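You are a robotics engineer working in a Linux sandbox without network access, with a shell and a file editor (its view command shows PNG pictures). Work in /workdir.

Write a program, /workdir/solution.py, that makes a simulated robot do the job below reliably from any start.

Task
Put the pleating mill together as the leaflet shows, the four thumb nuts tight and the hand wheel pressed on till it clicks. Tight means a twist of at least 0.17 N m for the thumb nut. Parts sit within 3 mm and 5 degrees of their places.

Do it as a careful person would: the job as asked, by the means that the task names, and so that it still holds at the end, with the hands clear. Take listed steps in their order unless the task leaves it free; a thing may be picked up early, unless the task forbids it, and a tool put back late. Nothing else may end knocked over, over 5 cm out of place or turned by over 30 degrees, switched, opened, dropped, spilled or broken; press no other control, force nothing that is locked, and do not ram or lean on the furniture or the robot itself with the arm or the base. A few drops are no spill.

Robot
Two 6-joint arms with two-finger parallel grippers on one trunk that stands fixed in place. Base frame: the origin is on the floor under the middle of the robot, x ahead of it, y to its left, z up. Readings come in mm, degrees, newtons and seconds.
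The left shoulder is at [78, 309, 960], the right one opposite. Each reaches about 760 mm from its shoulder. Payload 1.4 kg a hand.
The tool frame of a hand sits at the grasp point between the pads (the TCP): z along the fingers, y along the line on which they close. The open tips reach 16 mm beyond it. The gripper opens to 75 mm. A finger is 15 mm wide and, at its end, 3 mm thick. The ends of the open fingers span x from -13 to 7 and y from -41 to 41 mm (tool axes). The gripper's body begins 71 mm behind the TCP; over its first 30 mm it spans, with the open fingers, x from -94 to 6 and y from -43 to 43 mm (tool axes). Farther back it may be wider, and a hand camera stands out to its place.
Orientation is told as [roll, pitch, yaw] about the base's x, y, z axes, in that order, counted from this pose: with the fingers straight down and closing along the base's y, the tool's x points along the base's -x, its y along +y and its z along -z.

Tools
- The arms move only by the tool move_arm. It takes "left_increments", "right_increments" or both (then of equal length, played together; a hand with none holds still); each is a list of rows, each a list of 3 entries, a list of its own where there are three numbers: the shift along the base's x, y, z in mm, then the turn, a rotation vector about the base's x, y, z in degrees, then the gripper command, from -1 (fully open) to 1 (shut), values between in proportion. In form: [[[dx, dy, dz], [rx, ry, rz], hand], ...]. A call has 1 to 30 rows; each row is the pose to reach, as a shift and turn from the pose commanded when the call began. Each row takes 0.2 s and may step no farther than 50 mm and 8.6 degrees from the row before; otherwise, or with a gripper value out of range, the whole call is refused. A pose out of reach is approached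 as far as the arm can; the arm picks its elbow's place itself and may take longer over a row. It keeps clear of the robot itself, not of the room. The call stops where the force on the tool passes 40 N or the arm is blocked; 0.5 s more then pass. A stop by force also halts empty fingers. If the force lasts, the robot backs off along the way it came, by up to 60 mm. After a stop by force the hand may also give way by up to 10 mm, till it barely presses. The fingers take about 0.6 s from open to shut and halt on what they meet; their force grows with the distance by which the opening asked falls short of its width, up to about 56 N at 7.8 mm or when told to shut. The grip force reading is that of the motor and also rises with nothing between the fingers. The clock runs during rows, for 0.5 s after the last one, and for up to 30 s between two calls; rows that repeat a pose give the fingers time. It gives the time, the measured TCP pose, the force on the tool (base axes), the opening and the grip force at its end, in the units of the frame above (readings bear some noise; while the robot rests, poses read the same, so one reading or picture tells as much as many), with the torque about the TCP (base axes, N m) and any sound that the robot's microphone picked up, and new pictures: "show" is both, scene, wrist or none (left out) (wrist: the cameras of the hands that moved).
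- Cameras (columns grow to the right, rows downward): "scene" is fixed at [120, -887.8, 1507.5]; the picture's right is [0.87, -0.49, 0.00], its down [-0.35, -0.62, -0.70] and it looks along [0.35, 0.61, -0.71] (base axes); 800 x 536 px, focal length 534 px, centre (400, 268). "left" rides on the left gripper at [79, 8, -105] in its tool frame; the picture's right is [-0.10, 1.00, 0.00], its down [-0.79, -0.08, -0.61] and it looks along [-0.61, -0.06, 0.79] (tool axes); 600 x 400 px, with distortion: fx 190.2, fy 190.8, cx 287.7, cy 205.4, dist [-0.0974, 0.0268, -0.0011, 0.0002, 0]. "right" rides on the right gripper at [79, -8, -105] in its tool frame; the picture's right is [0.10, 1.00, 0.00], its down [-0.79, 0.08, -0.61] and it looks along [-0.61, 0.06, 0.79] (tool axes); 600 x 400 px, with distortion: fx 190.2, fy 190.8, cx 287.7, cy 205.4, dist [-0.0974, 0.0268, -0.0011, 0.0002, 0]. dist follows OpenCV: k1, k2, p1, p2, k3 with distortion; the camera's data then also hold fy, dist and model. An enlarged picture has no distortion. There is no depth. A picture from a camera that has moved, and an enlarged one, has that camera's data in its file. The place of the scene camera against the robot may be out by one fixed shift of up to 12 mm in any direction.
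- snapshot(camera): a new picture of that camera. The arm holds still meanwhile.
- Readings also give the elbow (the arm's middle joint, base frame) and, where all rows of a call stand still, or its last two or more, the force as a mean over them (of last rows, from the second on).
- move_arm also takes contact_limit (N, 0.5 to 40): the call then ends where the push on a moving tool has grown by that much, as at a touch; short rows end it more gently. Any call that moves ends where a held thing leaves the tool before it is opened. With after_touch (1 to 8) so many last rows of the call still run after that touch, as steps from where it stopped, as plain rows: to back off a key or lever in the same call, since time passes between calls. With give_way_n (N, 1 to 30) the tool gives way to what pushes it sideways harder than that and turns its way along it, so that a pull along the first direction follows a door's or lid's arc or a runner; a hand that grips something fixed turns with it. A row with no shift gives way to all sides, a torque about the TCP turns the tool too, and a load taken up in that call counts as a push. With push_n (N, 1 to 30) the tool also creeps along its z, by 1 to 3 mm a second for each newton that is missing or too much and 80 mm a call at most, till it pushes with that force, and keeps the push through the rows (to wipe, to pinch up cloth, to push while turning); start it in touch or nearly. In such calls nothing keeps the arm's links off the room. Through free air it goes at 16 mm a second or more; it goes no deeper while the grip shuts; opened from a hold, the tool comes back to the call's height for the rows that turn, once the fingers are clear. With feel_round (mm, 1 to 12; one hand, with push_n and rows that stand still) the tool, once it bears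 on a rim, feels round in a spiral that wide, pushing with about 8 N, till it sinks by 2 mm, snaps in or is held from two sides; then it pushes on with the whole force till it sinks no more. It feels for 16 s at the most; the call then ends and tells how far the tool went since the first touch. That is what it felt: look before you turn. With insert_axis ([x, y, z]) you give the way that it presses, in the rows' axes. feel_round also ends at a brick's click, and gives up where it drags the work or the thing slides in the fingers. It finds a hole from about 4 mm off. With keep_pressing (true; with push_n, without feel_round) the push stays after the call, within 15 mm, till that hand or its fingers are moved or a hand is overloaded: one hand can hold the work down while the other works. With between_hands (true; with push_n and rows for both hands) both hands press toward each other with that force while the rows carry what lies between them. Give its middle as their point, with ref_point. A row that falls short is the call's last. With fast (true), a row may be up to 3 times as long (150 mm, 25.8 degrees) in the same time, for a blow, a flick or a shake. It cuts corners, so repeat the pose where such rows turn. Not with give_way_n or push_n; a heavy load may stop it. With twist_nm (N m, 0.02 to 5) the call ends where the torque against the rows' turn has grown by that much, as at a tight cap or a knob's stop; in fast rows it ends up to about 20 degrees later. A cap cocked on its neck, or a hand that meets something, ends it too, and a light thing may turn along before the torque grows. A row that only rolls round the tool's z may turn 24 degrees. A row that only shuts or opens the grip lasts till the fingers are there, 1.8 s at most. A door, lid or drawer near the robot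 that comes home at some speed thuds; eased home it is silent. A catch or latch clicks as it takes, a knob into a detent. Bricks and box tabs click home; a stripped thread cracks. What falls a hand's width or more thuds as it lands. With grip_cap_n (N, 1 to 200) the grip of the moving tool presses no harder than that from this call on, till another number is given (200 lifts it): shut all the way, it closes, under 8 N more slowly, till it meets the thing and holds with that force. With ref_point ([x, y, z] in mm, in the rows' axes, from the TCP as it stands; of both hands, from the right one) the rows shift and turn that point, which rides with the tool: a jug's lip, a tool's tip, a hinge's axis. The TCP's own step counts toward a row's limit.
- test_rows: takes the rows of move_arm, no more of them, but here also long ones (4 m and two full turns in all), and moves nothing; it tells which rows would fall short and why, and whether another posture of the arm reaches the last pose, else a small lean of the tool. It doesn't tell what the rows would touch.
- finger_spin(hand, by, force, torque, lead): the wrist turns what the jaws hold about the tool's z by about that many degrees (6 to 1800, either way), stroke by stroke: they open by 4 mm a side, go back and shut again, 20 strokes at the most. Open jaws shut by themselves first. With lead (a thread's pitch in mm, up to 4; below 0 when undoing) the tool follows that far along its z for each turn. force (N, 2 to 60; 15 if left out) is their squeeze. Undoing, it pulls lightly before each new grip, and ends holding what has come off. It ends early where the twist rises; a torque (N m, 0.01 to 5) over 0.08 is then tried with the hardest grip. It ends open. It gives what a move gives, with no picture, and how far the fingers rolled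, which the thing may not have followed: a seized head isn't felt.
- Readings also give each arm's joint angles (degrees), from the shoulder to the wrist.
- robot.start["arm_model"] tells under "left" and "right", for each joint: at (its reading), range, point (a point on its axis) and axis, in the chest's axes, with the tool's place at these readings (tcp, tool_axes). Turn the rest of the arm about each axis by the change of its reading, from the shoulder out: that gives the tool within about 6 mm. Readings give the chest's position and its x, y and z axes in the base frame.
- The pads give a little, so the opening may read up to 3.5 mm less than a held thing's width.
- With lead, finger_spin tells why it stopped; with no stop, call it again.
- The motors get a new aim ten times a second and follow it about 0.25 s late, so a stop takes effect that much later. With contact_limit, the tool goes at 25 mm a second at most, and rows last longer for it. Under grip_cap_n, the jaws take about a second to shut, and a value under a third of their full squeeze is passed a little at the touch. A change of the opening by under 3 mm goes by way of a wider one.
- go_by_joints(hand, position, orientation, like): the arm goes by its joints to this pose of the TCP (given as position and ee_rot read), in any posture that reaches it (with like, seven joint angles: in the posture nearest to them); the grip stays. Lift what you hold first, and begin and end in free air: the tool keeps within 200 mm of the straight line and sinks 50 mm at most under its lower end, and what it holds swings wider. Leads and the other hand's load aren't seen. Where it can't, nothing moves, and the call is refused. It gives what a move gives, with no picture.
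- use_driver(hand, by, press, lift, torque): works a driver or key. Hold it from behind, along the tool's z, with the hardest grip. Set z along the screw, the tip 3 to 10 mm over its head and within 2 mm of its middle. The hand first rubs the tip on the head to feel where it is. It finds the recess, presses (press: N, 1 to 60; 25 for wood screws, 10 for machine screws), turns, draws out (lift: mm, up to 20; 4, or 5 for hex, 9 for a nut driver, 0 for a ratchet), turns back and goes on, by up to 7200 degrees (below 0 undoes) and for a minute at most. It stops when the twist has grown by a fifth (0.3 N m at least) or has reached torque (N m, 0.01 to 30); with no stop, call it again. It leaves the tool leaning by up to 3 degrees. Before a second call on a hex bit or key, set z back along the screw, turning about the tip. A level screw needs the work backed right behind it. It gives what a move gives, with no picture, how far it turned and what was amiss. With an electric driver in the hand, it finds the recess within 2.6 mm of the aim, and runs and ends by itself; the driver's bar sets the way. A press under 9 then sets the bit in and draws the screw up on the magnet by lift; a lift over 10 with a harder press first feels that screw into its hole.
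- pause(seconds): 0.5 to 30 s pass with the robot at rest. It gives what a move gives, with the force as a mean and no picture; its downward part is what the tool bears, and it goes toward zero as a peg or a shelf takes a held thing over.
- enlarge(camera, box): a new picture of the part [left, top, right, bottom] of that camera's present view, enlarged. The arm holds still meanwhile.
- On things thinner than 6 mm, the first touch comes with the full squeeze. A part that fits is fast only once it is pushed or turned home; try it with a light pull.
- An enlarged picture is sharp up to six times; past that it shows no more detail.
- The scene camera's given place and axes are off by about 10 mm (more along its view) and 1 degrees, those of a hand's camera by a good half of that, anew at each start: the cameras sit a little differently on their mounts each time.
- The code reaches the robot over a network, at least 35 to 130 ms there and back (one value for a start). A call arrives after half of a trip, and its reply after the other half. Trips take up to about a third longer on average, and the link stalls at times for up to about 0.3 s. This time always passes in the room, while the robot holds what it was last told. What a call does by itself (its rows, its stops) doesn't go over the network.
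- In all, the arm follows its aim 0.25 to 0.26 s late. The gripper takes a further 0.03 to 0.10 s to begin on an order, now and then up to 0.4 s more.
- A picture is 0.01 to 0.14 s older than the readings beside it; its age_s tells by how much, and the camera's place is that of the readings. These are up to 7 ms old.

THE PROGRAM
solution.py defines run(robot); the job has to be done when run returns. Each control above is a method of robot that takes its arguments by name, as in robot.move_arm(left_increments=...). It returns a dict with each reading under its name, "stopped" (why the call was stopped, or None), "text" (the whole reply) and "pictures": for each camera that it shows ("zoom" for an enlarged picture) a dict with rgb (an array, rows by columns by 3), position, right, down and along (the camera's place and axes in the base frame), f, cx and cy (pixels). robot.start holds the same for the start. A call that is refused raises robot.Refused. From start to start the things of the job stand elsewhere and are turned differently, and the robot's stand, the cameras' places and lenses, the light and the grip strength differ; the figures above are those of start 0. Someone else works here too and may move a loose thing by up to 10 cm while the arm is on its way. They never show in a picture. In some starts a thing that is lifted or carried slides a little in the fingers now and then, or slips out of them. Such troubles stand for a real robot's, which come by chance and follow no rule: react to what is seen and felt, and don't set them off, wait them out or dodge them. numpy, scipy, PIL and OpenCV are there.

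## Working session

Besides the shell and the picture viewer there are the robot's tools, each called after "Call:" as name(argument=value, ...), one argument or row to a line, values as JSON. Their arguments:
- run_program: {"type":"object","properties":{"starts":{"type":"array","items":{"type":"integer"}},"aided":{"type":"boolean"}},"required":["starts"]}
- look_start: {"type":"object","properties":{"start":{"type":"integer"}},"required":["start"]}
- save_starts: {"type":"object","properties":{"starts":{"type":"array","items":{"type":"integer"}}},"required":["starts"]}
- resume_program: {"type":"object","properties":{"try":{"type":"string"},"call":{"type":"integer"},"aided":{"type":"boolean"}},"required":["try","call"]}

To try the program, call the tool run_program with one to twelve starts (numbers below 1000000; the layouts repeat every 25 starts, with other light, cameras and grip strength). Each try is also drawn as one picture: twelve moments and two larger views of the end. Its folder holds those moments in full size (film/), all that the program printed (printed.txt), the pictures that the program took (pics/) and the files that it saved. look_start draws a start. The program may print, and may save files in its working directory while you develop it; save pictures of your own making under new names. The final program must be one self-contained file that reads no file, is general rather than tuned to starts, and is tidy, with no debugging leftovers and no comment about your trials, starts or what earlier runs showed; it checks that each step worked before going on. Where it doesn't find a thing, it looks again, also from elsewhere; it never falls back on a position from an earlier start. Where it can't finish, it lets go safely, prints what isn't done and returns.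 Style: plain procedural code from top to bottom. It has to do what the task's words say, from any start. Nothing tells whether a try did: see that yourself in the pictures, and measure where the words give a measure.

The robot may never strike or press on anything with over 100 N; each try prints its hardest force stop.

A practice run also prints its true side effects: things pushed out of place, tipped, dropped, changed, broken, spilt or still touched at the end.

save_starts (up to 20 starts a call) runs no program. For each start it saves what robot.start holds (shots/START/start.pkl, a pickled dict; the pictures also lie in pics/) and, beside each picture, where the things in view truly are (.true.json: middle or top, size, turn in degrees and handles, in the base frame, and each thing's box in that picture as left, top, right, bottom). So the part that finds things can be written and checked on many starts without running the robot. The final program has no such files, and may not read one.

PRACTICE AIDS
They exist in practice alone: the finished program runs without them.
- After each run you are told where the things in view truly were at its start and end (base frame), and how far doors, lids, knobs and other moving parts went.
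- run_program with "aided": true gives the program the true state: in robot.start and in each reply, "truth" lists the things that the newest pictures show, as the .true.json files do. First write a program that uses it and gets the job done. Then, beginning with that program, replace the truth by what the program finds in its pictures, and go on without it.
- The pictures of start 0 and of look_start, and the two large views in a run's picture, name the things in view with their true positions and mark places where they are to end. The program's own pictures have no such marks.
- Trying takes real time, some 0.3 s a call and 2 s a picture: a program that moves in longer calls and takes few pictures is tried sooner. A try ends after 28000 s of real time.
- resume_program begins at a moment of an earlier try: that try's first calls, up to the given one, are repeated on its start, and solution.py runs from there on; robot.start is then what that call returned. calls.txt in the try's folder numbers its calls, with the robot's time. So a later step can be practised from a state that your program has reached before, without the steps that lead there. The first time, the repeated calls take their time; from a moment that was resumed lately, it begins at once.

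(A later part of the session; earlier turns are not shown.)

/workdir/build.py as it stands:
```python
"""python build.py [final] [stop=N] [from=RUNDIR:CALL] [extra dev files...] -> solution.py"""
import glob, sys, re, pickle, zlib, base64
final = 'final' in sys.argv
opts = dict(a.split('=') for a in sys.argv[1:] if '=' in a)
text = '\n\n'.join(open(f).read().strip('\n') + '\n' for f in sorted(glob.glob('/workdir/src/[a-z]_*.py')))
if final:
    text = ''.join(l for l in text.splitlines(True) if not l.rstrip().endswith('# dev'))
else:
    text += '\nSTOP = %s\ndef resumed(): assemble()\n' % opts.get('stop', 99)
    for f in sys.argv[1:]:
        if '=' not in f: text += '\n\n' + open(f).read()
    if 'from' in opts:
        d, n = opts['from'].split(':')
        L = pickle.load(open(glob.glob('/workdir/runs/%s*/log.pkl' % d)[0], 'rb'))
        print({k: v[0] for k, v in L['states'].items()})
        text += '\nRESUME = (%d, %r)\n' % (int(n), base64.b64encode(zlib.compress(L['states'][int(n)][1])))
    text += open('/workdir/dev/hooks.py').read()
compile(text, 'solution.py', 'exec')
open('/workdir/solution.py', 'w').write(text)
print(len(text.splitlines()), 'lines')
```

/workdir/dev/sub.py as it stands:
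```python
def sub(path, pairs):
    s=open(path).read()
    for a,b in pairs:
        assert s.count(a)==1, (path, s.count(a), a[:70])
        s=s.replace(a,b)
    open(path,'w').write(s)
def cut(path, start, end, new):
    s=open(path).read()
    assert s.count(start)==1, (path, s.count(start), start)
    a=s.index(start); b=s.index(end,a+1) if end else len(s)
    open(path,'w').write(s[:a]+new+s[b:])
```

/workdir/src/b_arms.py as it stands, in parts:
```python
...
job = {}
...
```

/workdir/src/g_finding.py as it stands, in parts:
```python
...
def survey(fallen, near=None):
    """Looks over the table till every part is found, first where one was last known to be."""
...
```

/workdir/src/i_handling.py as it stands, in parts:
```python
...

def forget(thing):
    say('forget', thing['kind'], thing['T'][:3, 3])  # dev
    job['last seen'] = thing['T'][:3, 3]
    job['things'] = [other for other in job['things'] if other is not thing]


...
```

```bash
cd /workdir && python build.py && python - <<'E'
import ast,builtins,re
src=open('solution.py').read()
t=ast.parse(src)
import symtable
top=symtable.symtable(src,'s','exec')
defined={s.get_name() for s in top.get_symbols() if s.is_assigned() or s.is_imported() or s.is_namespace()}
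used=set()
def walk(tb):
    for s in tb.get_symbols():
        if s.is_global() and s.is_referenced():
            used.add(s.get_name())
            if s.get_name() not in defined and not hasattr(builtins,s.get_name()): print('undefined',tb.get_name(),s.get_name())
    for c in tb.get_children(): walk(c)
walk(top)
print('unused',sorted(defined-used))
E
cat src/d_vision.py
```

```text
2313 lines
undefined run RESUME
unused ['finger_shape', 'hand_things', 'on_plane', 'palm_shape']
# ---------------------------------------------------------------- fitting shapes to pictures
# A view is a picture without distortion: rgb, tone (what edges are sought in), T (camera pose), f, cx, cy.

def make_view(rgb, T, f, cx, cy):
    tone = cv2.GaussianBlur(np.sqrt(rgb.astype(np.float32) + 12) * 16, (0, 0), 0.7)
    return {'rgb': rgb, 'tone': tone, 'T': T, 'f': f, 'cx': cx, 'cy': cy}


def project(view, points):
    c = apply(inv(view['T']), points)
    return c[..., :2] / np.maximum(c[..., 2:], 1) * view['f'] + [view['cx'] - 0.5, view['cy'] - 0.5]


def rays(view, pixels):
    xy = (np.asarray(pixels, float) - [view['cx'] - 0.5, view['cy'] - 0.5]) / view['f']
    return np.concatenate([xy, np.ones_like(xy[..., :1])], -1) @ view['T'][:3, :3].T


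def on_plane(view, pixels, height):
    d, eye = rays(view, pixels), view['T'][:3, 3]
    return eye + d * ((height - eye[2]) / np.minimum(d[..., 2:], -1e-3))


def in_picture(view, pixels, margin=3):
    height, width = view['rgb'].shape[:2]
    return np.all((pixels > margin) & (pixels < [width - 1 - margin, height - 1 - margin]), -1)


def sample(image, pixels):
    pixels = np.ascontiguousarray(pixels, np.float32)
    return cv2.remap(image, pixels, None, cv2.INTER_LINEAR, borderMode=cv2.BORDER_REPLICATE)


def hidden(eye, points, things, grow=-0.35):
    """Which points a solid of things, a list of (shape, pose), hides from the eye."""
    result = np.zeros(len(points), bool)
    for shape, T in things:
        if not shape['solids']:
            continue
        back = inv(T)
        start, path = apply(back, eye), (points - eye) @ T[:3, :3]
        middle = shape['corners'].mean(0)
        along = np.clip(path @ (middle - start) / norm(path) ** 2, 0, 1)
        near = np.flatnonzero(norm(start + path * along[:, None] - middle) < norm(shape['corners'] - middle).max() + 3)
        for planes in shape['solids'] if len(near) else ():
            depth = planes[:, :3] @ start + planes[:, 3] - grow
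            rate = path[near] @ planes[:, :3].T
            cross = -depth / np.where(np.abs(rate) < 1e-9, 1e-9, rate)
            enter = np.where(rate < -1e-9, cross, 0).max(1)
            leave = np.where(rate >= -1e-9, cross, 1).min(1)
            result[near] |= np.maximum(enter, 0) < np.minimum(leave, 1)
    return result


def outline(view, edges, T):
    """The edge samples in space as this view sees them, their pixels and the picture's normals there."""
    points, tangents, radius = apply(T, edges[:, :3]), edges[:, 3:6] @ T[:3, :3].T, edges[:, 6:7]
    to_eye = view['T'][:3, 3] - points
    to_eye -= tangents * np.sum(to_eye * tangents, 1, keepdims=True)
    share = np.clip(np.abs(radius) / np.maximum(norm(to_eye), 1e-6)[:, None], 0, 1)
    to_eye = unit(to_eye)
    points = points + radius * np.sqrt(1 - share ** 2) * np.cross(tangents, to_eye) + np.abs(radius) * share * to_eye
    pixels = project(view, points)
    along = unit(project(view, points + 0.2 * tangents) - pixels)
    return points, pixels, np.c_[-along[:, 1], along[:, 0]]


def seen_edges(view, shape, T, others=()):
    points, pixels, _ = outline(view, shape['edges'], T)
    eye = view['T'][:3, 3]
    keep = np.flatnonzero(in_picture(view, pixels) & ((points - eye) @ view['T'][:3, 2] > 15))
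    keep = keep[~hidden(eye, points[keep], [(shape, T)] + list(others))]
    if 'hand' in view:
        keep = keep[~hidden(eye, points[keep], view['hand'], 0.6)]
    return keep


def edge_profiles(view, pixels, normals, reach):
    """Edge strength across each sample, in steps of half a pixel."""
    steps = np.arange(-reach - 1, reach + 1.01, 0.5)
    grid = pixels[:, None] + steps[None, :, None] * normals[:, None]
    side = np.c_[normals[:, 1], -normals[:, 0]][:, None] * 1.2
    tone = (sample(view['tone'], grid - side) + sample(view['tone'], grid) + sample(view['tone'], grid + side)) / 3
    return steps[1:-1], norm(tone[:, 2:] - tone[:, :-2])


def find_edges(view, pixels, normals, reach):
    """How far along its normal the likeliest edge lies from each sample, and how sure that is."""
    steps, g = edge_profiles(view, pixels, normals, np.ceil(reach))
    inner = g[:, 1:-1]
    peaks = (inner >= g[:, :-2]) & (inner > g[:, 2:])
    merit = peaks * inner / (inner + 25) * np.exp(-(steps[1:-1] / (0.8 * reach)) ** 2)
    k, rows = merit.argmax(1) + 1, np.arange(len(g))
    before, top, after = g[rows, k - 1], g[rows, k], g[rows, k + 1]
    fine = np.clip(0.5 * (before - after) / np.minimum(before - 2 * top + after, -1e-6), -0.5, 0.5)
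    return steps[k] + 0.5 * fine, (merit.max(1) > 0) * top ** 2 / (top ** 2 + 64)


def pixel_rates(view, points, normals, T):
    """Pixels along the normal for each mm and degree by which the pose T is nudged."""
    c = apply(inv(view['T']), points)
    by_point = np.c_[normals, -np.sum(normals * c[:, :2], 1) / c[:, 2]] * (view['f'] / c[:, 2:])
    by_point = by_point @ view['T'][:3, :3].T @ T[:3, :3]
    return np.c_[by_point, np.radians(np.cross(apply(inv(T), points), by_point))]


def fit_shape(views, shape, T, spread, others=(), reaches=(8, 6, 4, 3, 2, 2, 2), prior=None):
    """The pose that lays the shape's edges on the pictures' edges; it is expected within spread of prior.

    Gives the pose, the share of the visible samples that lie on an edge, and their number."""
    prior = T if prior is None else prior
    shapes = shape if isinstance(shape, list) else [shape] * len(views)
    stiffness = np.diag(1 / np.square(spread)) if np.ndim(spread) == 1 else spread
    share, count = 0.0, 0
    for k, reach in enumerate(reaches):
        if k % 3 == 0:
            edges = [one['edges'][seen_edges(view, one, T, others)] for view, one in zip(views, shapes)]
        rates, gaps, sure = [], [], []
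        for view, part in zip(views, edges):
            if len(part):
                points, pixels, normals = outline(view, part, T)
                gap, weight = find_edges(view, pixels, normals, reach)
                rates.append(pixel_rates(view, points, normals, T))
                gaps.append(gap)
                sure.append(weight)
        if not rates:
            return T, 0.0, 0
        rates, gaps, sure = np.vstack(rates), np.concatenate(gaps), np.concatenate(sure)
        step, pull = np.zeros(6), offset(T, prior)
        for scale in (0.6, 0.4, 0.3, 0.25):
            weight = 0.6 * sure / (1 + ((gaps - rates @ step) / (scale * reach)) ** 2) ** 2
            step = np.linalg.solve(rates.T @ (rates * weight[:, None]) + stiffness, rates.T @ (weight * gaps) + stiffness @ pull)
        T = nudged(T, step)
        share, count = np.mean(sure * np.exp(-(gaps - rates @ step) ** 2 / 1.5)), len(gaps)
    return T, share, count


def edge_support(view, shape, T, others):
    """The share of the shape's outline that lies on edges. Samples that crowd together count as one,
    and the outline has to be there in both of its main directions."""
    _, pixels, normals = outline(view, shape['edges'][seen_edges(view, shape, T, others)], T)
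    if len(pixels) < 8:
        return 0.0
    gaps, sure = find_edges(view, pixels, normals, 2)
    crowd = np.exp(-(norm(pixels[:, None] - pixels) / (3 * view['f'] / norm(T[:3, 3] - view['T'][:3, 3]))) ** 2).sum(1)
    weights = (normals @ ring([0, 0, 0], 1, 16)[:8, :2].T) ** 2 / crowd[:, None]
    shares = (sure * np.exp(-gaps ** 2 / 1.5)) @ weights / weights.sum(0)
    return np.sqrt(shares.min() * shares.mean())


def edge_strength(view):
    """For each pixel, how surely an edge of each of 8 directions passes there."""
    if 'strength' not in view:
        gx, gy = (cv2.Sobel(view['tone'], cv2.CV_32F, *d, scale=0.125) for d in ((1, 0), (0, 1)))
        a, b, c = (gx * gx).sum(2), (gx * gy).sum(2), (gy * gy).sum(2)
        size, angle = a + c, 0.5 * np.arctan2(2 * b, a - c)
        around = cv2.blur(size / (size + 50), (15, 15))
        layers = [size / (size + 50) * np.cos(angle - k * np.pi / 8) ** 8 - 0.3 * around for k in range(8)]
        view['strength'] = {0: np.array(layers, np.float32)}
    return view['strength']


def match_poses(view, shape, T, moves, others=(), slack=1, limit=140):
    """How well the shape's edges match if T is shifted by each of moves (base axes)."""
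    strength = edge_strength(view)
    if slack not in strength:
        disc = cv2.getStructuringElement(cv2.MORPH_ELLIPSE, (2 * slack + 1,) * 2)
        strength[slack] = np.array([cv2.blur(cv2.dilate(layer, disc), (slack + 1 | 1,) * 2) for layer in strength[0]])
    edges = shape['edges'][seen_edges(view, shape, T, others)]
    if len(edges) < 8:
        return np.zeros(len(moves))
    edges = edges[np.linspace(0, len(edges) - 1, min(limit, len(edges))).astype(int)]
    points, _, normals = outline(view, edges, T)
    layer = np.round(np.arctan2(normals[:, 1], normals[:, 0]) * 8 / np.pi).astype(int) % 8
    pixels = project(view, points[None] + moves[:, None])
    inside = in_picture(view, pixels, 0)
    u, v = np.where(inside[..., None], np.round(pixels), 0).astype(int).transpose(2, 0, 1)
    return (strength[slack][layer, v, u] * inside).mean(1)


def grid(*ranges):
    return np.stack(np.meshgrid(*ranges, indexing='ij'), -1).reshape(-1, len(ranges))


def span(half, step):
    n = int(np.ceil(half / step))
    return np.arange(-n, n + 1) * float(step)
```

```bash
cd /workdir && cat src/f_calibration.py; grep -n "^def \|^[A-Z_]* =" src/e_parts.py
```

```text
# ---------------------------------------------------------------- pictures

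def camera_mount(hand, errors=None):
    """The camera's pose in the tool's frame."""
    return nudged(np.eye(4), (arms[hand]['errors'] if errors is None else errors)[10:16]) @ arms[hand]['mount']


def refresh(view):
    """Places a view by the present calibration."""
    tool = true_pose(view['by'], view['joints'])
    view.update(tool=tool, T=tool @ camera_mount(view['by']), hand=finger_things(tool, view['opening']) + [(GRIPPER_BODY, tool)])
    return view


def enlarged(hand, box):
    reply = job['robot'].enlarge(camera=hand, box=[int(round(edge)) for edge in box])
    job['last'] = reply  # dev
    picture, arm = reply['pictures']['zoom'], arms[hand]
    view = make_view(picture['rgb'], None, picture['f'], picture['cx'], picture['cy'])
    drift = distance(picture_pose(picture) @ inv(arm['mount']), chain(hand, arm['read'])[0])[0]
    view.update(by=hand, joints=arm['read'], opening=opening_of(hand), drift=drift)
    return refresh(view)


def steady_view(hand, box):
    view = enlarged(hand, box)
    if view['drift'] > 2.5:
        say('drift', view['drift'])  # dev
        wait(0.8)
        view = enlarged(hand, box)
    return view


def look(hand, points, margin=6):
    """An enlarged picture from the hand's camera that shows these points."""
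    lens = arms[hand]['lens']
    c = apply(inv(tool_pose(hand) @ camera_mount(hand)), points)
    xy = np.clip(c[:, :2] / np.maximum(c[:, 2:], 5), -1.5, 1.5)
    r2 = np.sum(xy ** 2, 1, keepdims=True)
    pixels = xy * (1 + lens['dist'][0] * r2 + lens['dist'][1] * r2 ** 2) * lens['f'] + [lens['cx'], lens['cy']]
    size = np.array(lens['rgb'].shape[1::-1], float)
    half = size / 2 * np.clip(np.max((np.ptp(pixels, axis=0) + 2 * margin) / size), 1 / 6, 0.62)
    middle = np.clip((pixels.min(0) + pixels.max(0)) / 2, half, size - half)
    return steady_view(hand, np.r_[middle - half, middle + half])


def look_wide(hand):
    """The part of the camera's view that lies before the finger tips."""
    lens = arms[hand]['lens']
    return steady_view(hand, np.array([-0.79, -1, 0.79, 0.05]) * lens['f'] + [lens['cx'], lens['cy']] * 2)


def colour_mask(view, colour):
    """How much each pixel is of this colour, with the table taken as grey."""
    if 'hsv' not in view:
        rgb = cv2.GaussianBlur(view['rgb'].astype(np.float32), (0, 0), 0.8) + 2
        few = rgb[::6, ::6].reshape(-1, 3)
        plain = few[(np.ptp(few, axis=1) < 0.27 * few.max(1)) & (few.max(1) > 75)]
        view['hsv'] = cv2.cvtColor(rgb / np.float32(np.median(plain, 0) if len(plain) > 50 else 150), cv2.COLOR_RGB2HSV)
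    hue, saturation, value = view['hsv'].transpose(2, 0, 1)
    if colour in HUES:
        middle, spread, least = HUES[colour]
        return np.clip(1.5 - np.abs(wrap(hue - middle)) / spread, 0, 1) * np.clip((saturation - least) / 0.12 + 0.5, 0, 1)
    low, high = GREYS[colour]
    level = np.clip(np.minimum(value - low, high - value) / 0.1 + 0.5, 0, 1)
    return level * np.clip(((0.33 if colour == 'black' else 0.2) - saturation) / 0.1 + 0.5, 0, 1)


HUES = {'red': (357, 13, 0.35), 'wood': (25, 11, 0.28), 'gold': (42, 13, 0.38), 'green': (140, 28, 0.3), 'blue': (220, 22, 0.4)}
GREYS = {'black': (-1, 0.56), 'grey': (0.45, 9), 'white': (1.1, 9)}


def mask_view(view, mask):
    """The view with a mask in place of its picture."""
    plain = make_view(np.dstack([mask * 255] * 3).astype(np.uint8), view['T'], view['f'], view['cx'], view['cy'])
    return dict(plain, hand=view['hand'])


def peaks_on_plane(view, mask, height, radius, least, count):
    """The places at this height round which the mask is densest."""
    xs, ys = np.arange(240, 800, 2.0), np.arange(-800, 560, 2.0)
    points = grid(xs, ys, [height])
    pixels = project(view, points)
    inside = in_picture(view, pixels, 0) & ((points - view['T'][:3, 3]) @ view['T'][:3, 2] > 20)
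    plane = sample(mask.astype(np.float32), pixels.reshape(len(xs), len(ys), 2)) * inside.reshape(len(xs), len(ys))
    plane = cv2.GaussianBlur(plane, (0, 0), radius / 3)
    tops = np.flatnonzero((plane >= cv2.dilate(plane, np.ones((int(radius) | 1,) * 2))) & (plane > least))
    return points[tops[np.argsort(-plane.ravel()[tops])[:count]]]


def best_match(view, shape, poses, moves, others=(), slack=2):
    """Of the poses, each shifted by each of the moves, the one that matches best, and its score."""
    scores = np.array([match_poses(view, shape, T, moves, others, slack) for T in poses])
    k, m = np.unravel_index(scores.argmax(), scores.shape)
    return shifted(poses[k], moves[m]), scores[k, m]


# ---------------------------------------------------------------- calibration

USUAL_ERRORS = np.r_[-0.4, -0.4, 0.6, 0, 0, 0, 0.04, -0.02, 0.4, 0.1, 0.6, np.zeros(8)]
ERROR_SPREAD = np.r_[0.7, 0.6, 0.6, 3.5, 3, 3, 0.03, 0.05, 0.2, 0.4, 0.6, 0.3, 0.4, 0.12, 0.12, 0.15, 3, 2, 2]


def fit_camera_mount(views):
    """How the camera sits against its given place, from pictures of the fingers at several openings."""
    views = [dict(view, T=arms[view['by']]['mount'], hand=[]) for view in views]
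    shapes = [finger_outline(view['opening']) for view in views]
    T = np.eye(4)
    for reach, step, slack in ((16, 1.6, 4), (3, 0.6, 1)):
        moves = grid(*[span(reach, step)] * 3)
        scores = sum(match_poses(view, shape, T, moves, slack=slack, limit=40) for view, shape in zip(views, shapes))
        T = shifted(T, moves[scores.argmax()])
    T, share, _ = fit_shape(views, shapes, T, [8, 8, 8, 0.5, 0.5, 0.5], reaches=(8, 6, 5, 5, 4, 4, 3, 3, 2.5, 2, 2, 2))
    return offset(T, np.eye(4)), share


def find_base(view, guesses, yaws):
    """The base near one of the guessed places, in a view that may be some degrees off."""
    red = cv2.morphologyEx(colour_mask(view, 'red'), cv2.MORPH_CLOSE, np.ones((9, 9)))
    red = mask_view(view, cv2.morphologyEx(red, cv2.MORPH_OPEN, np.ones((13, 13))))
    shape = SHAPES['base']
    rim = dict(shape, edges=shape['edges'][shape['edges'][:, 2] < -1])
    best, score = None, 0
    for p in guesses:
        T, _ = best_match(red, rim, [pose(p, rz(yaw)) for yaw in yaws], grid(span(42, 3.5), span(42, 3.5), [0]), slack=5)
        T = fit_shape([red], rim, T, [20, 20, 20, 4, 4, 5], reaches=(20, 15, 12, 10, 8, 6, 4))[0]
        for reaches in ((14, 12, 10, 8, 6, 4, 3, 3, 2, 2), (6, 5, 4, 3, 3, 2, 2)):
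            fitted, share, count = fit_shape([view], shape, T, [20, 20, 20, 5, 5, 5], reaches=reaches)
            if share * min(count / 330, 1) > score:
                best, score = fitted, share * min(count / 330, 1)
        if score > 0.55:
            break
    return best, score


def red_places(view):
    return list(peaks_on_plane(view, colour_mask(view, 'red'), BASE_TOP, 60, 0.3, 3))


def calibrate():
    """The errors of both arms and the mill's place that best explain all sightings of the base."""
    hands = [hand for hand in HANDS if any(sighting[0] == hand for sighting in job['sightings'])]
    spread = np.concatenate([[200, 200, 50]] + [ERROR_SPREAD for _ in hands])
    place = [*job['mill'][:2, 3], yaw_of(job['mill'])]
    prior = np.concatenate([place] + [USUAL_ERRORS + np.r_[np.zeros(10), arms[hand]['mount error'], 0, 0, 0] for hand in hands])

    def misses(x):
        mill, rows = pose([x[0], x[1], BASE_TOP], rz(x[2])), []
        for hand, errors in zip(hands, x[3:].reshape(-1, 19)):
            mount, shift = camera_mount(hand, errors), shift_of(hand, errors)
            rows += [offset(mill, shifted(chain(hand, bent(hand, q, errors))[0], shift) @ mount @ seen) / np.repeat([0.6, 0.14], 3)
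                     for by, q, seen in job['sightings'] if by == hand]
        return np.r_[np.ravel(rows), (x - prior) / spread]

    start = np.concatenate([place] + [arms[hand]['errors'] for hand in hands])
    result = least_squares(misses, start, x_scale=spread, loss='soft_l1', f_scale=2.5, ftol=1e-4, max_nfev=15)
    job['mill'] = pose([result.x[0], result.x[1], BASE_TOP], rz(result.x[2]))
    for hand, errors in zip(hands, result.x[3:].reshape(-1, 19)):
        arms[hand].update(errors=errors, shift=shift_of(hand, errors))
    job['misses'] = result.fun[:-len(start)].reshape(-1, 6)  # dev


def note_sighting(view, T):
    job['sightings'].append((view['by'], view['joints'], inv(view['T']) @ T))
    calibrate()


def viewpoints(hand, target, ranges, tilts=(0, 12, 24, 36)):
    """Tool poses well within reach from which the target lies before the finger tips, at one of these ranges."""
    poses = []
    for yaw, tilt, side, reach in grid([-60, -30, 0, 30, 60], tilts, [-18, 0, 18], ranges):
        R = rz(bearing(hand, target)) @ rx(side) @ ry(-tilt) @ rz(yaw) @ DOWN
        poses.append(pose(target - R @ (arms[hand]['mount'][:3, 3] + ry(-17) @ [0, 0, reach]), R))
    poses = np.array(poses)
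    return poses[(room_to_move(hand, poses) > 22) & (poses[:, 2, 3] > BASE_TOP + POST_TOP + 60)]


def calibrate_arm(hand, wanted):
    """Looks at the base from postures that differ as much as they can."""
    used, good = [], 0
    while good < wanted and len(used) < 2 * wanted:
        poses = viewpoints(hand, job['mill'][:3, 3], (285, 340))
        joints = joints_for(hand, poses)[0]
        if used:
            k = np.argmax(np.min([norm((joints - q) * [2, 1, 1, 1, 1, 0.5]) for q in used], 0))
        else:
            k = np.argmin(norm(joints - np.median(joints, 0)))
        used.append(joints[k])
        move(hand, [poses[k]], opening=FULL_OPENING)
        wait(0.5)
        view = look(hand, apply(job['mill'], SHAPES['base']['corners']), 6 if good > 1 else 22)
        T, share = find_base(view, [job['mill'][:3, 3]] + red_places(view), yaw_of(job['mill']) + span(9, 3))
        say('sighting', hand, share, offset(job['mill'], T))  # dev
        if share > 0.42:
            note_sighting(view, T)
            good += 1
    return good >= 3
5:TABLE = 720.0
6:BASE_TOP = TABLE + 11.0
7:POST_TOP = 102.0
8:POSTS = [(26, 43), (26, -43), (-26, 43), (-26, -43)]
11:def base_shape():
26:def block_shape(low, high, gap=3.0):
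32:def drilled_shape(size, holes, radius):
40:def cheek_shape():
57:def roller_shape(journals):
67:def rounded(a, b, radius, z):
73:def tray_shape():
86:def plate_shape():
92:def spring_shape():
100:def nut_shape():
109:def wheel_shape():
116:def rack_shape():
126:FINGER_BACK = np.array([[-6.33, 0.04, 15], [-10.32, 0.11, 11], [-17.49, 0.09, 3], [-23.57, 0.42, -4], [-39.79, 1.54, -22],
128:FINGER_RIDGE = np.array([[5.39, 2.77, 15], [5.28, 4.28, 7], [5.31, 5.54, 0], [5.02, 6.9, -7], [5.88, 8.03, -14],
130:FINGER_TIP = np.array([[4.63, 0.67, 16], [5.09, 1.66, 16]])
131:FINGER_CUTS = [(16, -5.5, 0, 2.4, 2.4), (-20, -37.5, 1.4, 7.5, 10.7), (-32, -48.5, 2.1, 9.5, 16), (-45, -65, 3, 11, 21.6),
135:def finger_outline(opening):
146:def finger_shape(side):
159:def palm_shape(hand):
169:SHAPES = {
184:FINGERS = {side: finger_shape(side) for side in (-1, 1)}
185:GRIPPER_BODY = block_shape([-94, -43, -92], [6, 43, -67])
186:PALMS = {hand: palm_shape(hand) for hand in HANDS}
189:def finger_things(T, opening):
193:def hand_things(hand, T, opening):
```

```bash
cd /workdir && sed -n 180,194p src/e_parts.py && python - <<'E'
exec(open('dev/sub.py').read())
s=open('src/e_parts.py').read()
i=s.index('def hand_things')
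open('src/e_parts.py','w').write(s[:i].rstrip('\n')+'\n')
cut('src/d_vision.py','def on_plane','def in_picture','')
sub('src/i_handling.py',[("    forget(thing)\n    survey(True, thing['T'][:3, 3])\n","    forget(thing)\n    survey(True, job.pop('last seen'))\n")])
E
sed -n 14,26p src/d_vision.py; python build.py
```

```text
    'top plate': plate_shape(),
    'thumb nut': nut_shape(),
    'hand wheel': wheel_shape(),
}
FINGERS = {side: finger_shape(side) for side in (-1, 1)}
GRIPPER_BODY = block_shape([-94, -43, -92], [6, 43, -67])
PALMS = {hand: palm_shape(hand) for hand in HANDS}


def finger_things(T, opening):
    return [(FINGERS[side], T @ pose([0, side * opening / 2, 0])) for side in (-1, 1)]


def hand_things(hand, T, opening):
    return finger_things(T, opening) + [(PALMS[hand], T)]
def rays(view, pixels):
    xy = (np.asarray(pixels, float) - [view['cx'] - 0.5, view['cy'] - 0.5]) / view['f']
    return np.concatenate([xy, np.ones_like(xy[..., :1])], -1) @ view['T'][:3, :3].T


def in_picture(view, pixels, margin=3):
    height, width = view['rgb'].shape[:2]
    return np.all((pixels > margin) & (pixels < [width - 1 - margin, height - 1 - margin]), -1)


def sample(image, pixels):
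    pixels = np.ascontiguousarray(pixels, np.float32)
    return cv2.remap(image, pixels, None, cv2.INTER_LINEAR, borderMode=cv2.BORDER_REPLICATE)
2304 lines
```

```bash
cd /workdir && grep -n "rays(" src/*.py dev/dv.py | head
```

```text
src/d_vision.py:14:def rays(view, pixels):
```

```bash
cd /workdir && python - <<'E'
exec(open('dev/sub.py').read())
cut('src/d_vision.py','def rays','def in_picture','')
E
python build.py
```

```text
2299 lines
```

Call:
run_program(
  starts=[52,59,50,61],
)

```text
start 52: the program ran to its end; ended at 2117 s after 1191 calls; force stops 0; side effects: none; picture: runs/030_start52/film.png
truly, at the start (base frame, mm): steel roller middle [556.0, -385.0, 743.0], turned 9.0 degrees; brass roller middle [612.0, -373.0, 745.0], turned 4.0 degrees; slotted cheek middle [357.0, -249.0, 749.0], turned -86.0 degrees; pressure bar middle [346.0, -162.0, 726.0], turned 47.0 degrees; side guide middle [626.0, -6.0, 728.0], turned 20.0 degrees; slotted cheek middle [393.0, -62.0, 749.0], turned 60.0 degrees; pressure bar middle [703.0, -88.0, 726.0], turned 16.0 degrees; side guide middle [477.0, 208.0, 728.0], turned -123.0 degrees; feed block middle [479.0, 35.0, 738.0], turned -139.0 degrees; catch tray middle [602.0, -589.0, 731.0], turned 78.0 degrees; top plate middle [410.0, -562.0, 732.0], turned -28.0 degrees; die spring middle [455.0, -36.0, 730.0], turned 98.0 degrees; die spring middle [527.0, 102.0, 730.0], turned 115.0 degrees; die spring middle [382.0, 5.0, 730.0], turned 175.0 degrees; die spring middle [340.0, 88.0, 730.0], turned -164.0 degrees; hand wheel middle [493.0, -382.0, 747.0], turned 115.0 degrees
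truly, at the end (base frame, mm): steel roller middle [505.0, -186.0, 756.0], turned 0.0 degrees; brass roller middle [505.0, -179.0, 782.0], turned 0.0 degrees; slotted cheek middle [505.0, -223.0, 761.0], turned -90.0 degrees; pressure bar middle [505.0, -137.0, 795.0], turned 90.0 degrees; side guide middle [461.0, -203.0, 776.0], turned -89.0 degrees; slotted cheek middle [505.0, -137.0, 761.0], turned 90.0 degrees; pressure bar middle [504.0, -224.0, 795.0], turned 90.0 degrees; side guide middle [461.0, -157.0, 776.0], turned 90.0 degrees; feed block middle [461.0, -180.0, 750.0], turned 90.0 degrees; catch tray middle [552.0, -180.0, 743.0], turned -90.0 degrees; top plate middle [505.0, -181.0, 834.0], turned -90.0 degrees; die spring middle [479.0, -138.0, 811.0], turned 173.0 degrees; die spring middle [479.0, -223.0, 811.0], turned 8.0 degrees; die spring middle [532.0, -137.0, 811.0], turned 4.0 degrees; die spring middle [531.0, -224.0, 811.0], turned -25.0 degrees; hand wheel middle [504.0, -245.0, 756.0], turned 0.0 degrees
The mill is put together: the nuts are tight and the wheel has clicked on.
wall 3282 cpu 280 views 368

start 59: the program ran to its end; ended at 1975 s after 1149 calls; force stops 0; side effects: none; picture: runs/030_start59/film.png
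truly, at the start (base frame, mm): steel roller middle [528.0, -317.0, 743.0], turned 21.0 degrees; brass roller middle [581.0, -294.0, 745.0], turned 16.0 degrees; slotted cheek middle [398.0, 153.0, 749.0], turned -169.0 degrees; pressure bar middle [489.0, 141.0, 726.0], turned -157.0 degrees; side guide middle [661.0, 40.0, 728.0], turned 66.0 degrees; slotted cheek middle [687.0, -149.0, 749.0], turned -111.0 degrees; pressure bar middle [539.0, 342.0, 726.0], turned -97.0 degrees; side guide middle [545.0, 226.0, 728.0], turned -96.0 degrees; feed block middle [671.0, 187.0, 738.0], turned -1.0 degrees; catch tray middle [400.0, -495.0, 731.0], turned -158.0 degrees; top plate middle [353.0, -325.0, 732.0], turned 100.0 degrees; die spring middle [440.0, 291.0, 730.0], turned -154.0 degrees; die spring middle [340.0, 59.0, 730.0], turned 118.0 degrees; die spring middle [648.0, -25.0, 730.0], turned 39.0 degrees; die spring middle [405.0, 289.0, 730.0], turned -113.0 degrees; hand wheel middle [465.0, -327.0, 747.0], turned 127.0 degrees
truly, at the end (base frame, mm): steel roller middle [505.0, -86.0, 756.0], turned 0.0 degrees; brass roller middle [505.0, -79.0, 782.0], turned 0.0 degrees; slotted cheek middle [505.0, -37.0, 761.0], turned 90.0 degrees; pressure bar middle [505.0, -124.0, 795.0], turned 90.0 degrees; side guide middle [461.0, -103.0, 776.0], turned 91.0 degrees; slotted cheek middle [505.0, -123.0, 761.0], turned -90.0 degrees; pressure bar middle [505.0, -37.0, 795.0], turned -90.0 degrees; side guide middle [461.0, -57.0, 776.0], turned -90.0 degrees; feed block middle [461.0, -81.0, 750.0], turned -90.0 degrees; catch tray middle [554.0, -81.0, 743.0], turned -91.0 degrees; top plate middle [506.0, -80.0, 834.0], turned 90.0 degrees; die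 spring middle [479.0, -37.0, 811.0], turned 67.0 degrees; die spring middle [531.0, -37.0, 811.0], turned 166.0 degrees; die spring middle [479.0, -124.0, 811.0], turned -22.0 degrees; die spring middle [531.0, -124.0, 811.0], turned 158.0 degrees; hand wheel middle [505.0, -145.0, 756.0], turned 180.0 degrees
The mill is put together: the nuts are tight and the wheel has clicked on.
wall 3274 cpu 283 views 360

start 50: the program ran to its end; ended at 327 s after 191 calls; force stops 0; side effects: none; picture: runs/030_start50/film.png
truly, at the start (base frame, mm): steel roller middle [501.0, -353.0, 743.0], turned -16.0 degrees; brass roller middle [557.0, -366.0, 745.0], turned -21.0 degrees; slotted cheek middle [637.0, -11.0, 749.0], turned -7.0 degrees; pressure bar middle [405.0, 146.0, 726.0], turned -106.0 degrees; side guide middle [538.0, 26.0, 728.0], turned 81.0 degrees; slotted cheek middle [667.0, -287.0, 749.0], turned -125.0 degrees; pressure bar middle [534.0, 195.0, 726.0], turned 101.0 degrees; side guide middle [496.0, -46.0, 728.0], turned 127.0 degrees; feed block middle [630.0, 142.0, 738.0], turned 72.0 degrees; catch tray middle [523.0, -493.0, 731.0], turned 77.0 degrees; top plate middle [452.0, -626.0, 732.0], turned -73.0 degrees; die spring middle [386.0, 17.0, 730.0], turned -152.0 degrees; die spring middle [403.0, 99.0, 730.0], turned -146.0 degrees; die spring middle [427.0, -217.0, 730.0], turned 162.0 degrees; die spring middle [453.0, 198.0, 730.0], turned 54.0 degrees; hand wheel middle [445.0, -323.0, 747.0], turned 91.0 degrees
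truly, at the end (base frame, mm): steel roller middle [554.0, -188.0, 756.0], turned 180.0 degrees; brass roller middle [557.0, -366.0, 745.0], turned -21.0 degrees; slotted cheek middle [554.0, -223.0, 761.0], turned -90.0 degrees; pressure bar middle [405.0, 146.0, 726.0], turned -106.0 degrees; side guide middle [538.0, 26.0, 728.0], turned 81.0 degrees; slotted cheek middle [554.0, -137.0, 761.0], turned -90.0 degrees; pressure bar middle [534.0, 195.0, 726.0], turned 101.0 degrees; side guide middle [496.0, -46.0, 728.0], turned 127.0 degrees; feed block middle [630.0, 142.0, 738.0], turned 72.0 degrees; catch tray middle [523.0, -493.0, 731.0], turned 77.0 degrees; top plate middle [452.0, -626.0, 732.0], turned -73.0 degrees; die spring middle [386.0, 17.0, 730.0], turned -152.0 degrees; die spring middle [403.0, 99.0, 730.0], turned -146.0 degrees; die spring middle [427.0, -217.0, 730.0], turned 162.0 degrees; die spring middle [453.0, 198.0, 730.0], turned 54.0 degrees; hand wheel middle [445.0, -323.0, 747.0], turned -3.0 degrees
Not done: steel roller, brass roller, feed block, side guide, side guide, tray, pressure bar, pressure bar, spring, spring, spring, spring, top plate, thumb nut, thumb nut, thumb nut, thumb nut, hand wheel
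wall 517 cpu 76 views 78

start 61: the program ran to its end; ended at 793 s after 436 calls; force stops 0; side effects: none; picture: runs/030_start61/film.png
truly, at the start (base frame, mm): steel roller middle [542.0, -357.0, 743.0], turned 7.0 degrees; brass roller middle [599.0, -347.0, 745.0], turned 2.0 degrees; slotted cheek middle [560.0, 31.0, 749.0], turned -16.0 degrees; pressure bar middle [631.0, 53.0, 726.0], turned -10.0 degrees; side guide middle [618.0, 213.0, 728.0], turned -138.0 degrees; slotted cheek middle [710.0, 178.0, 749.0], turned 22.0 degrees; pressure bar middle [439.0, 147.0, 726.0], turned 62.0 degrees; side guide middle [422.0, 50.0, 728.0], turned 109.0 degrees; feed block middle [486.0, 269.0, 738.0], turned 30.0 degrees; catch tray middle [523.0, -244.0, 731.0], turned 96.0 degrees; top plate middle [541.0, -576.0, 732.0], turned -10.0 degrees; die spring middle [392.0, 88.0, 730.0], turned -100.0 degrees; die spring middle [514.0, 132.0, 730.0], turned -119.0 degrees; die spring middle [584.0, 134.0, 730.0], turned -165.0 degrees; die spring middle [437.0, -145.0, 730.0], turned -46.0 degrees; hand wheel middle [479.0, -351.0, 747.0], turned 113.0 degrees
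truly, at the end (base frame, mm): steel roller middle [555.0, -136.0, 756.0], turned -1.0 degrees; brass roller middle [555.0, -129.0, 782.0], turned 0.0 degrees; slotted cheek middle [556.0, -87.0, 761.0], turned -90.0 degrees; pressure bar middle [631.0, 53.0, 726.0], turned -10.0 degrees; side guide middle [511.0, -153.0, 776.0], turned -90.0 degrees; slotted cheek middle [555.0, -174.0, 761.0], turned 90.0 degrees; pressure bar middle [439.0, 147.0, 726.0], turned 62.0 degrees; side guide middle [511.0, -107.0, 776.0], turned 90.0 degrees; feed block middle [511.0, -130.0, 750.0], turned -90.0 degrees; catch tray middle [613.0, -130.0, 746.0], turned -92.0 degrees; top plate middle [541.0, -576.0, 732.0], turned -10.0 degrees; die spring middle [392.0, 88.0, 730.0], turned -100.0 degrees; die spring middle [514.0, 132.0, 730.0], turned -119.0 degrees; die spring middle [584.0, 134.0, 730.0], turned -165.0 degrees; die spring middle [437.0, -145.0, 730.0], turned -46.0 degrees; hand wheel middle [479.0, -351.0, 747.0], turned 165.0 degrees
Traceback (most recent call last):
  File "solution.py", line 2293, in run
    _run(robot)
    ~~~~^^^^^^^
  File "solution.py", line 2228, in run
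    assemble()
    ~~~~~~~~^^
  File "solution.py", line 2215, in assemble
    if not do_step(kind, pose(p)):
           ~~~~~~~^^^^^^^^^^^^^^^
  File "solution.py", line 2189, in do_step
    plan = plan_step(kind, seat)
  File "solution.py", line 1535, in plan_step
    best = best_relay(things, final, best)
  File "solution.py", line 1505, in best_relay
    plan = relay_plan(hand, thing, then, limit, askew) if limit > least else None
           ~~~~~~~~~~^^^^^^^^^^^^^^^^^^^^^^^^^^^^^^^^^
  File "solution.py", line 1490, in relay_plan
    site = askew_site(thing, grasps) if askew else pick_site(thing)
           ~~~~~~~~~~^^^^^^^^^^^^^^^
  File "solution.py", line 1472, in askew_site
    return dict(site, tools=tools.reshape(-1, *tools.shape[2:]), costs=np.tile(2 + np.abs(slants) @ [0.04, 0.12], len(tools))[:, None],
                            ~~~~~~~~~~~~~^^^^^^^^^^^^^^^^^^^^^^
ValueError: cannot reshape array of size 0 into shape (0,4,4)
wall 1176 cpu 155 views 154
```

View /workdir/runs/030_start52/film.png

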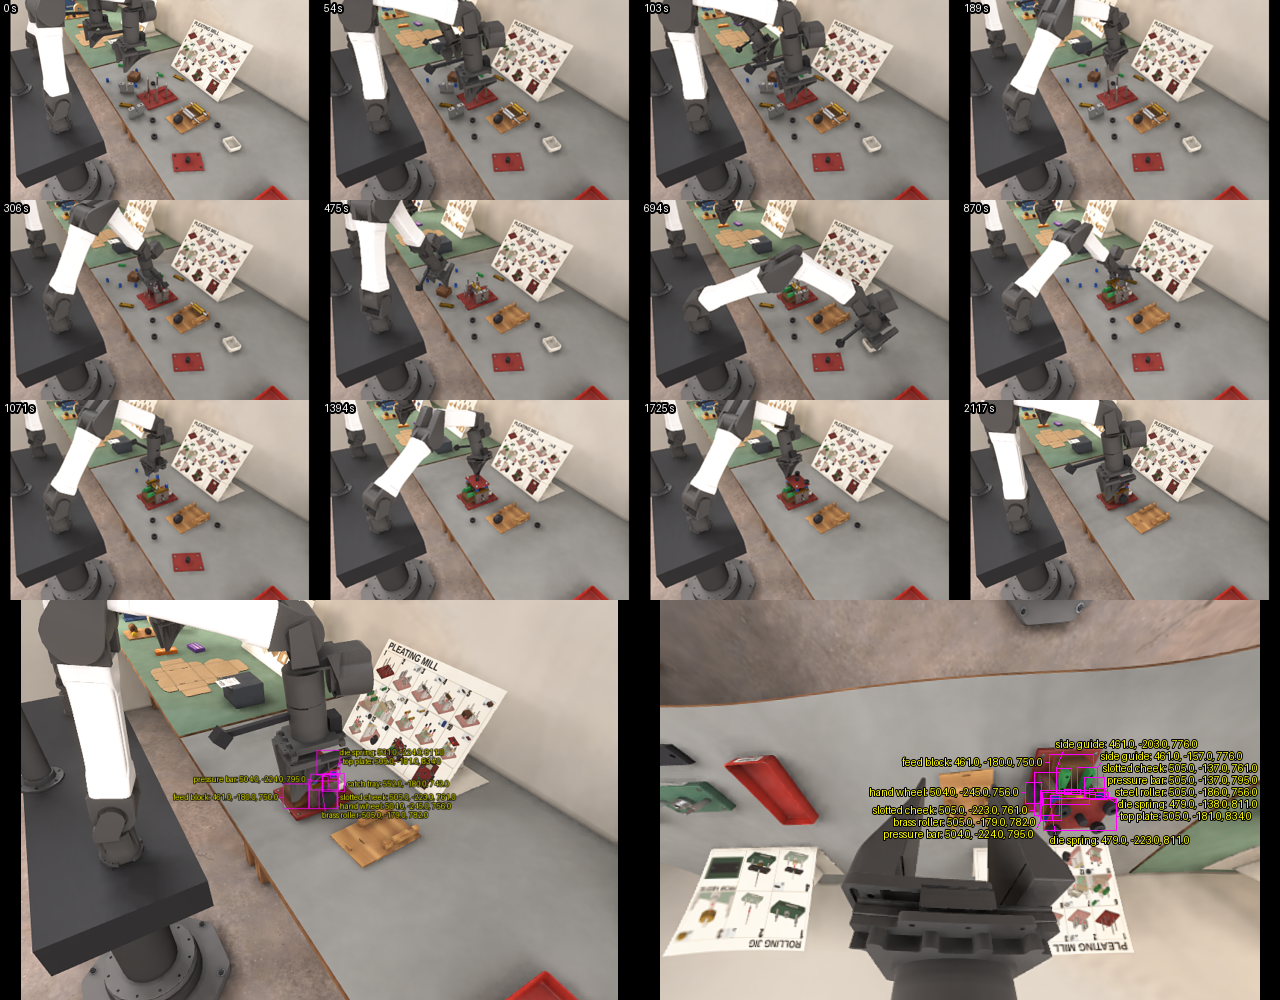

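```bash
cd /workdir; grep -v ' down \| mill \| held ' runs/030_start50/say.txt | cut -c1-170 | tail -32; echo; grep -v ' down \| mill \| held ' runs/030_start61/say.txt | cut -c1-170 | tail -32 | head -18
```

```text
 228 c136 v58 opened [ 0.26  1.   -0.9 ]
 231 c137 v58 PLAN cheek right True 4.41 18.00 [14.67  0.   48.54] [(array([403.22, -41.29, 768.54]), 20, 87), (array([ 541.45, -224.71,  779.54]), 20, 71)] [38. 26.]
 240 c140 v59 recheck cheek [-0.27 -8.85 -0.53 -0.04  0.08  0.12] 0.57 [0.63 1.   0.91]
 240 c140 v59 recheck spring [ 1.01  0.97  0.25  0.01 -0.01  0.  ] 0.67 [0.67 1.   1.  ]
 243 c142 v60 recheck cheek [-1.66 -0.29  0.04  0.04  0.12 -0.13] 0.54 [0.57 1.   0.94]
 249 c145 v60 at grasp [ 0.94  0.15  0.12  0.11  0.25 -0.29] [-0.5, -0.4, 1.5]
 250 c146 v60 shut 18.00 56.40
 252 c147 v60 lifted [-0.45 -0.87 26.26]
 261 c155 v65 line up [-0.12  0.96 -0.34  0.07  0.17 -0.09] 1.00
 268 c158 v65 lower 93.00 [ 0.88 -0.29 92.34 -0.25 -0.21  0.11] [0.1, 0.7, -0.7]
 270 c159 v65 lower 61.50 [ 1.24 -0.36 62.04 -0.25 -0.1   0.01] [-0.2, 0.3, -0.8]
 272 c160 v65 lower 30.00 [ 0.86  0.42 30.63 -0.25 -0.19  0.11] [2.7, 0.3, 0.5]
 273 c161 v65 lower -1.50 [ 0.76  0.43  0.11 -0.17 -0.29  0.14] [-2.4, 0.2, -0.8]
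 273 c163 v67 IN cheek [ 0.78 -0.57  0.63 -0.1  -0.46  0.02] True
 275 c164 v67 opened [ 0.38 -0.43 -0.37]
 279 c168 v69 SITS cheek [ 0.1  -0.42 -0.83  0.05 -0.17  0.11] 0.69 163
 279 c168 v69 MARK steel roller
 279 c168 v69 PLAN steel roller right True 9.70 25.40 [ 0.   -9.33  8.15] [(array([ 494.17, -355.97,  752.3 ]), 12, 76), (array([ 553.91, -191.15,  764.95]), 22, 78)] [45
 288 c170 v70 recheck steel roller [ 5.19  0.68  0.24 -0.01  0.    0.59] 0.61 [0.61 0.95 0.99]
 288 c170 v70 recheck brass roller [ 5.23  1.85 -0.3   0.02 -0.   -1.1 ] 0.53 [0.53 0.94 1.  ]
 288 c170 v70 recheck hand wheel [ 4.76  0.6  -0.51  0.03 -0.   -0.71] 0.67 [0.67 0.97 1.  ]
 291 c172 v71 recheck steel roller [ 0.28 -1.13  0.43  0.03 -0.   -0.12] 0.57 [0.57 0.94 0.99]
 295 c174 v71 at grasp [-1.32  0.77 -0.3  -0.21 -0.14 -0.14] [4.7, -0.2, 0.9]
 296 c175 v71 shut 24.30 54.80
 298 c176 v71 lifted [-1.13 -0.61 25.91]
 303 c180 v74 ASIDE
 307 c183 v75 opened [-2.94 -0.14 -8.47]
 309 c184 v75 forget steel roller [ 556.45 -181.37  806.63]
 314 c187 v76 candidate rack [ 499.85 -344.27  720.45] 0.49
 314 c188 v77 confirm rack [ 500.71 -344.82  721.16] (0, 0, 1) -21.72 0.44 [0.44 0.75 1.  ]
 314 c188 v77 candidate steel roller [ 563.11 -181.66  743.53] 0.39
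 314 c189 v78 confirm steel roller [ 562.71 -178.74  743.58] (0, 0, 1) -8.56 0.38 [0.38 0.62 1.  ]

 759 c426 v149 candidate tray [ 618.55 -129.99  731.64] 0.42
 759 c427 v150 confirm tray [ 617.66 -129.94  732.5 ] (0, 0, 1) -1.46 0.31 [0.49 0.66 0.64]
 759 c427 v150 PLAN tray right False 27.50 2.60 [23.7  -8.48 25.57] [(array([ 638.15, -137.7 ,  758.08]), 32, 11), (array([ 465.53, -457.68,  745.57]), 32, 47)] [38.6 14.
 781 c430 v151 recheck tray [ 2.28 -0.88 -0.08 -0.02  0.01  3.83] 0.31 [0.45 0.64 0.69]
 784 c432 v152 recheck tray [ 1.93 -0.3   0.31  0.   -0.01  0.93] 0.12 [0.26 0.53 0.51]
 784 c432 v152 forget tray [ 619.91 -130.87  732.43]
 789 c435 v153 candidate tray [ 631.75 -124.15  741.38] 0.38
 789 c436 v154 confirm tray [ 631.85 -123.47  741.44] (0, 0, -1) -86.33 0.33 [0.53 0.6  0.62]
Traceback (most recent call last):
  File "solution.py", line 2293, in run
    _run(robot)
    ~~~~^^^^^^^
  File "solution.py", line 2228, in run
    assemble()
    ~~~~~~~~^^
  File "solution.py", line 2215, in assemble
    if not do_step(kind, pose(p)):
           ~~~~~~~^^^^^^^^^^^^^^^
```

```bash
cd /workdir && awk '$1>=295' runs/030_start50/say.txt | cut -c1-170; cat runs/030_start50/calls.txt | sed -n '175,186p' | cut -c1-250; echo; awk '$1>=660 && $1<=760' runs/030_start61/say.txt | cut -c1-190
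```

```text
 295 c174 v71 at grasp [-1.32  0.77 -0.3  -0.21 -0.14 -0.14] [4.7, -0.2, 0.9]
 296 c175 v71 shut 24.30 54.80
 298 c176 v71 lifted [-1.13 -0.61 25.91]
 298 c177 v72 held 4 [ 2.6  -0.09 -4.04 -0.01 -0.66 -0.04] 0.53
 303 c180 v74 held 0 [-0.   -0.   -0.05 -0.   -0.15 -0.01] 0.50
 303 c180 v74 mill [-0.07  1.55 -0.66  0.18  0.07  0.15] 0.66 [ 0.35 -0.39  1.14] 0.75 488
 303 c180 v74 ASIDE
 305 c182 v75 held 0 [-0.03  0.01 -0.02 -0.01 -0.08 -0.04] 0.51
 307 c183 v75 opened [-2.94 -0.14 -8.47]
 309 c184 v75 forget steel roller [ 556.45 -181.37  806.63]
 314 c187 v76 candidate rack [ 499.85 -344.27  720.45] 0.49
 314 c188 v77 confirm rack [ 500.71 -344.82  721.16] (0, 0, 1) -21.72 0.44 [0.44 0.75 1.  ]
 314 c188 v77 candidate steel roller [ 563.11 -181.66  743.53] 0.39
 314 c189 v78 confirm steel roller [ 562.71 -178.74  743.58] (0, 0, 1) -8.56 0.38 [0.38 0.62 1.  ]
175 295.7 s move_arm
176 297.7 s move_arm
177 297.8 s enlarge
178 302.9 s move_arm
179 302.9 s enlarge
180 303.0 s enlarge
181 305.0 s pause
182 305.1 s enlarge
183 306.9 s move_arm
184 309.3 s move_arm
185 312.8 s move_arm
186 313.9 s pause

 671 c383 v137 recheck tray [ 1.8  -2.2   0.02 -0.08  0.05 -0.48] 0.49 [0.68 1.   0.72]
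 674 c384 v137   down [-1.15  0.72 -2.11] 1.36
 674 c385 v138 recheck tray [ 0.11 -0.33 -0.64 -0.2   0.19 -0.17] 0.35 [0.52 0.94 0.68]
 677 c386 v138   down [ 1.37 -1.19  0.4 ] 1.82
 679 c387 v138   down [-0.61  0.72  0.24] 0.94
 680 c388 v138 at grasp [-0.15 -1.71  0.71  0.02  0.01 -0.26] [-2.0, 0.2, 0.0]
 682 c389 v138 shut 1.90 53.50
 684 c390 v138 lifted [ 0.13 -0.29 27.26]
 684 c391 v139 held 4 [-0.45 -0.16  0.29 -0.65  0.5  -0.24] 0.53
 696 c396 v141 held 0 [ 0.02 -0.02 -0.1  -0.05 -0.11  0.04] 0.51
 696 c396 v141 mill [ 4.35  1.37 -0.39  0.32  0.34 -0.  ] 0.57 [ 0.67 -0.15  0.58] 0.67 214
 699 c397 v141   down [-2.19 -0.86 -0.43] 2.67
 699 c399 v143 held 0 [ 0.   -0.01  0.05 -0.03 -0.    0.03] 0.52
 699 c399 v143 mill [ 1.28 -0.91 -0.48 -0.1   0.07 -0.09] 0.57 [ 0.58 -0.15  0.53] 0.64 187
 699 c399 v143 line up [-3.5  -0.2   1.04 -0.38  0.17  0.08] 3.67
 702 c400 v143   down [2.05 0.52 1.06] 2.47
 704 c401 v143   down [-0.19  1.04  0.25] 1.07
 707 c402 v143   down [ 0.17  0.22 -0.77] 0.49
 708 c403 v143 lay [4.59 0.14 3.52] [4.7, 1.6, 3.7]
 711 c404 v143 lay [5.7  0.15 0.36] [13.4, 3.7, -1.4]
 714 c405 v143 lay [3.99 1.16 0.27] [-2.9, -0.1, 0.3]
 715 c406 v143 opened [ 2.67 -1.11  2.83]
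 719 c410 v145 mill [-2.25  2.28  1.35 -0.01  0.21  0.28] 0.61 [-0.01 -0.04  0.24] 0.58 271
 719 c410 v145 SITS tray [ 9.09  3.02  0.55  1.44 -1.45  5.12] 0.35 179
 719 c410 v145 PLAN tray right False 27.29 2.60 [23.7  -8.48 25.57] [(array([ 632.93, -134.59,  757.52]), 33, 18), (array([ 465.53, -457.68,  745.57]), 32, 47)] [38.6 14.6]
 734 c413 v146 recheck tray [ 6.64  0.61  0.16 -0.09 -0.15 -5.08] 0.32 [0.41 0.55 0.88]
 737 c414 v146   down [0.21 1.17 2.05] 1.19
 739 c416 v147   down [ 0.67  0.02 -0.72] 0.67
 740 c417 v147 at grasp [ 0.07 -0.81  0.71 -0.17 -0.16 -0.1 ] [1.7, 1.7, -0.3]
 741 c418 v147 shut 16.30 52.50
 743 c419 v147 opened [-1.76  0.31  0.09]
 745 c420 v147 PLAN tray right False 22.30 2.60 [23.7   2.6  22.44] [(array([ 646.32, -126.58,  754.57]), 38, 19), (array([ 467.  , -486.1 ,  742.44]), 36, 104)] [22.6 14.6]
 753 c423 v148 recheck tray [ -2.33 -14.74   0.65   0.71   0.3   12.79] 0.11 [0.17 0.7  0.61]
 753 c423 v148 forget tray [ 627.71 -113.92  730.79]
 759 c426 v149 candidate tray [ 618.55 -129.99  731.64] 0.42
 759 c427 v150 confirm tray [ 617.66 -129.94  732.5 ] (0, 0, 1) -1.46 0.31 [0.49 0.66 0.64]
 759 c427 v150 PLAN tray right False 27.50 2.60 [23.7  -8.48 25.57] [(array([ 638.15, -137.7 ,  758.08]), 32, 11), (array([ 465.53, -457.68,  745.57]), 32, 47)] [38.6 14.6]
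```

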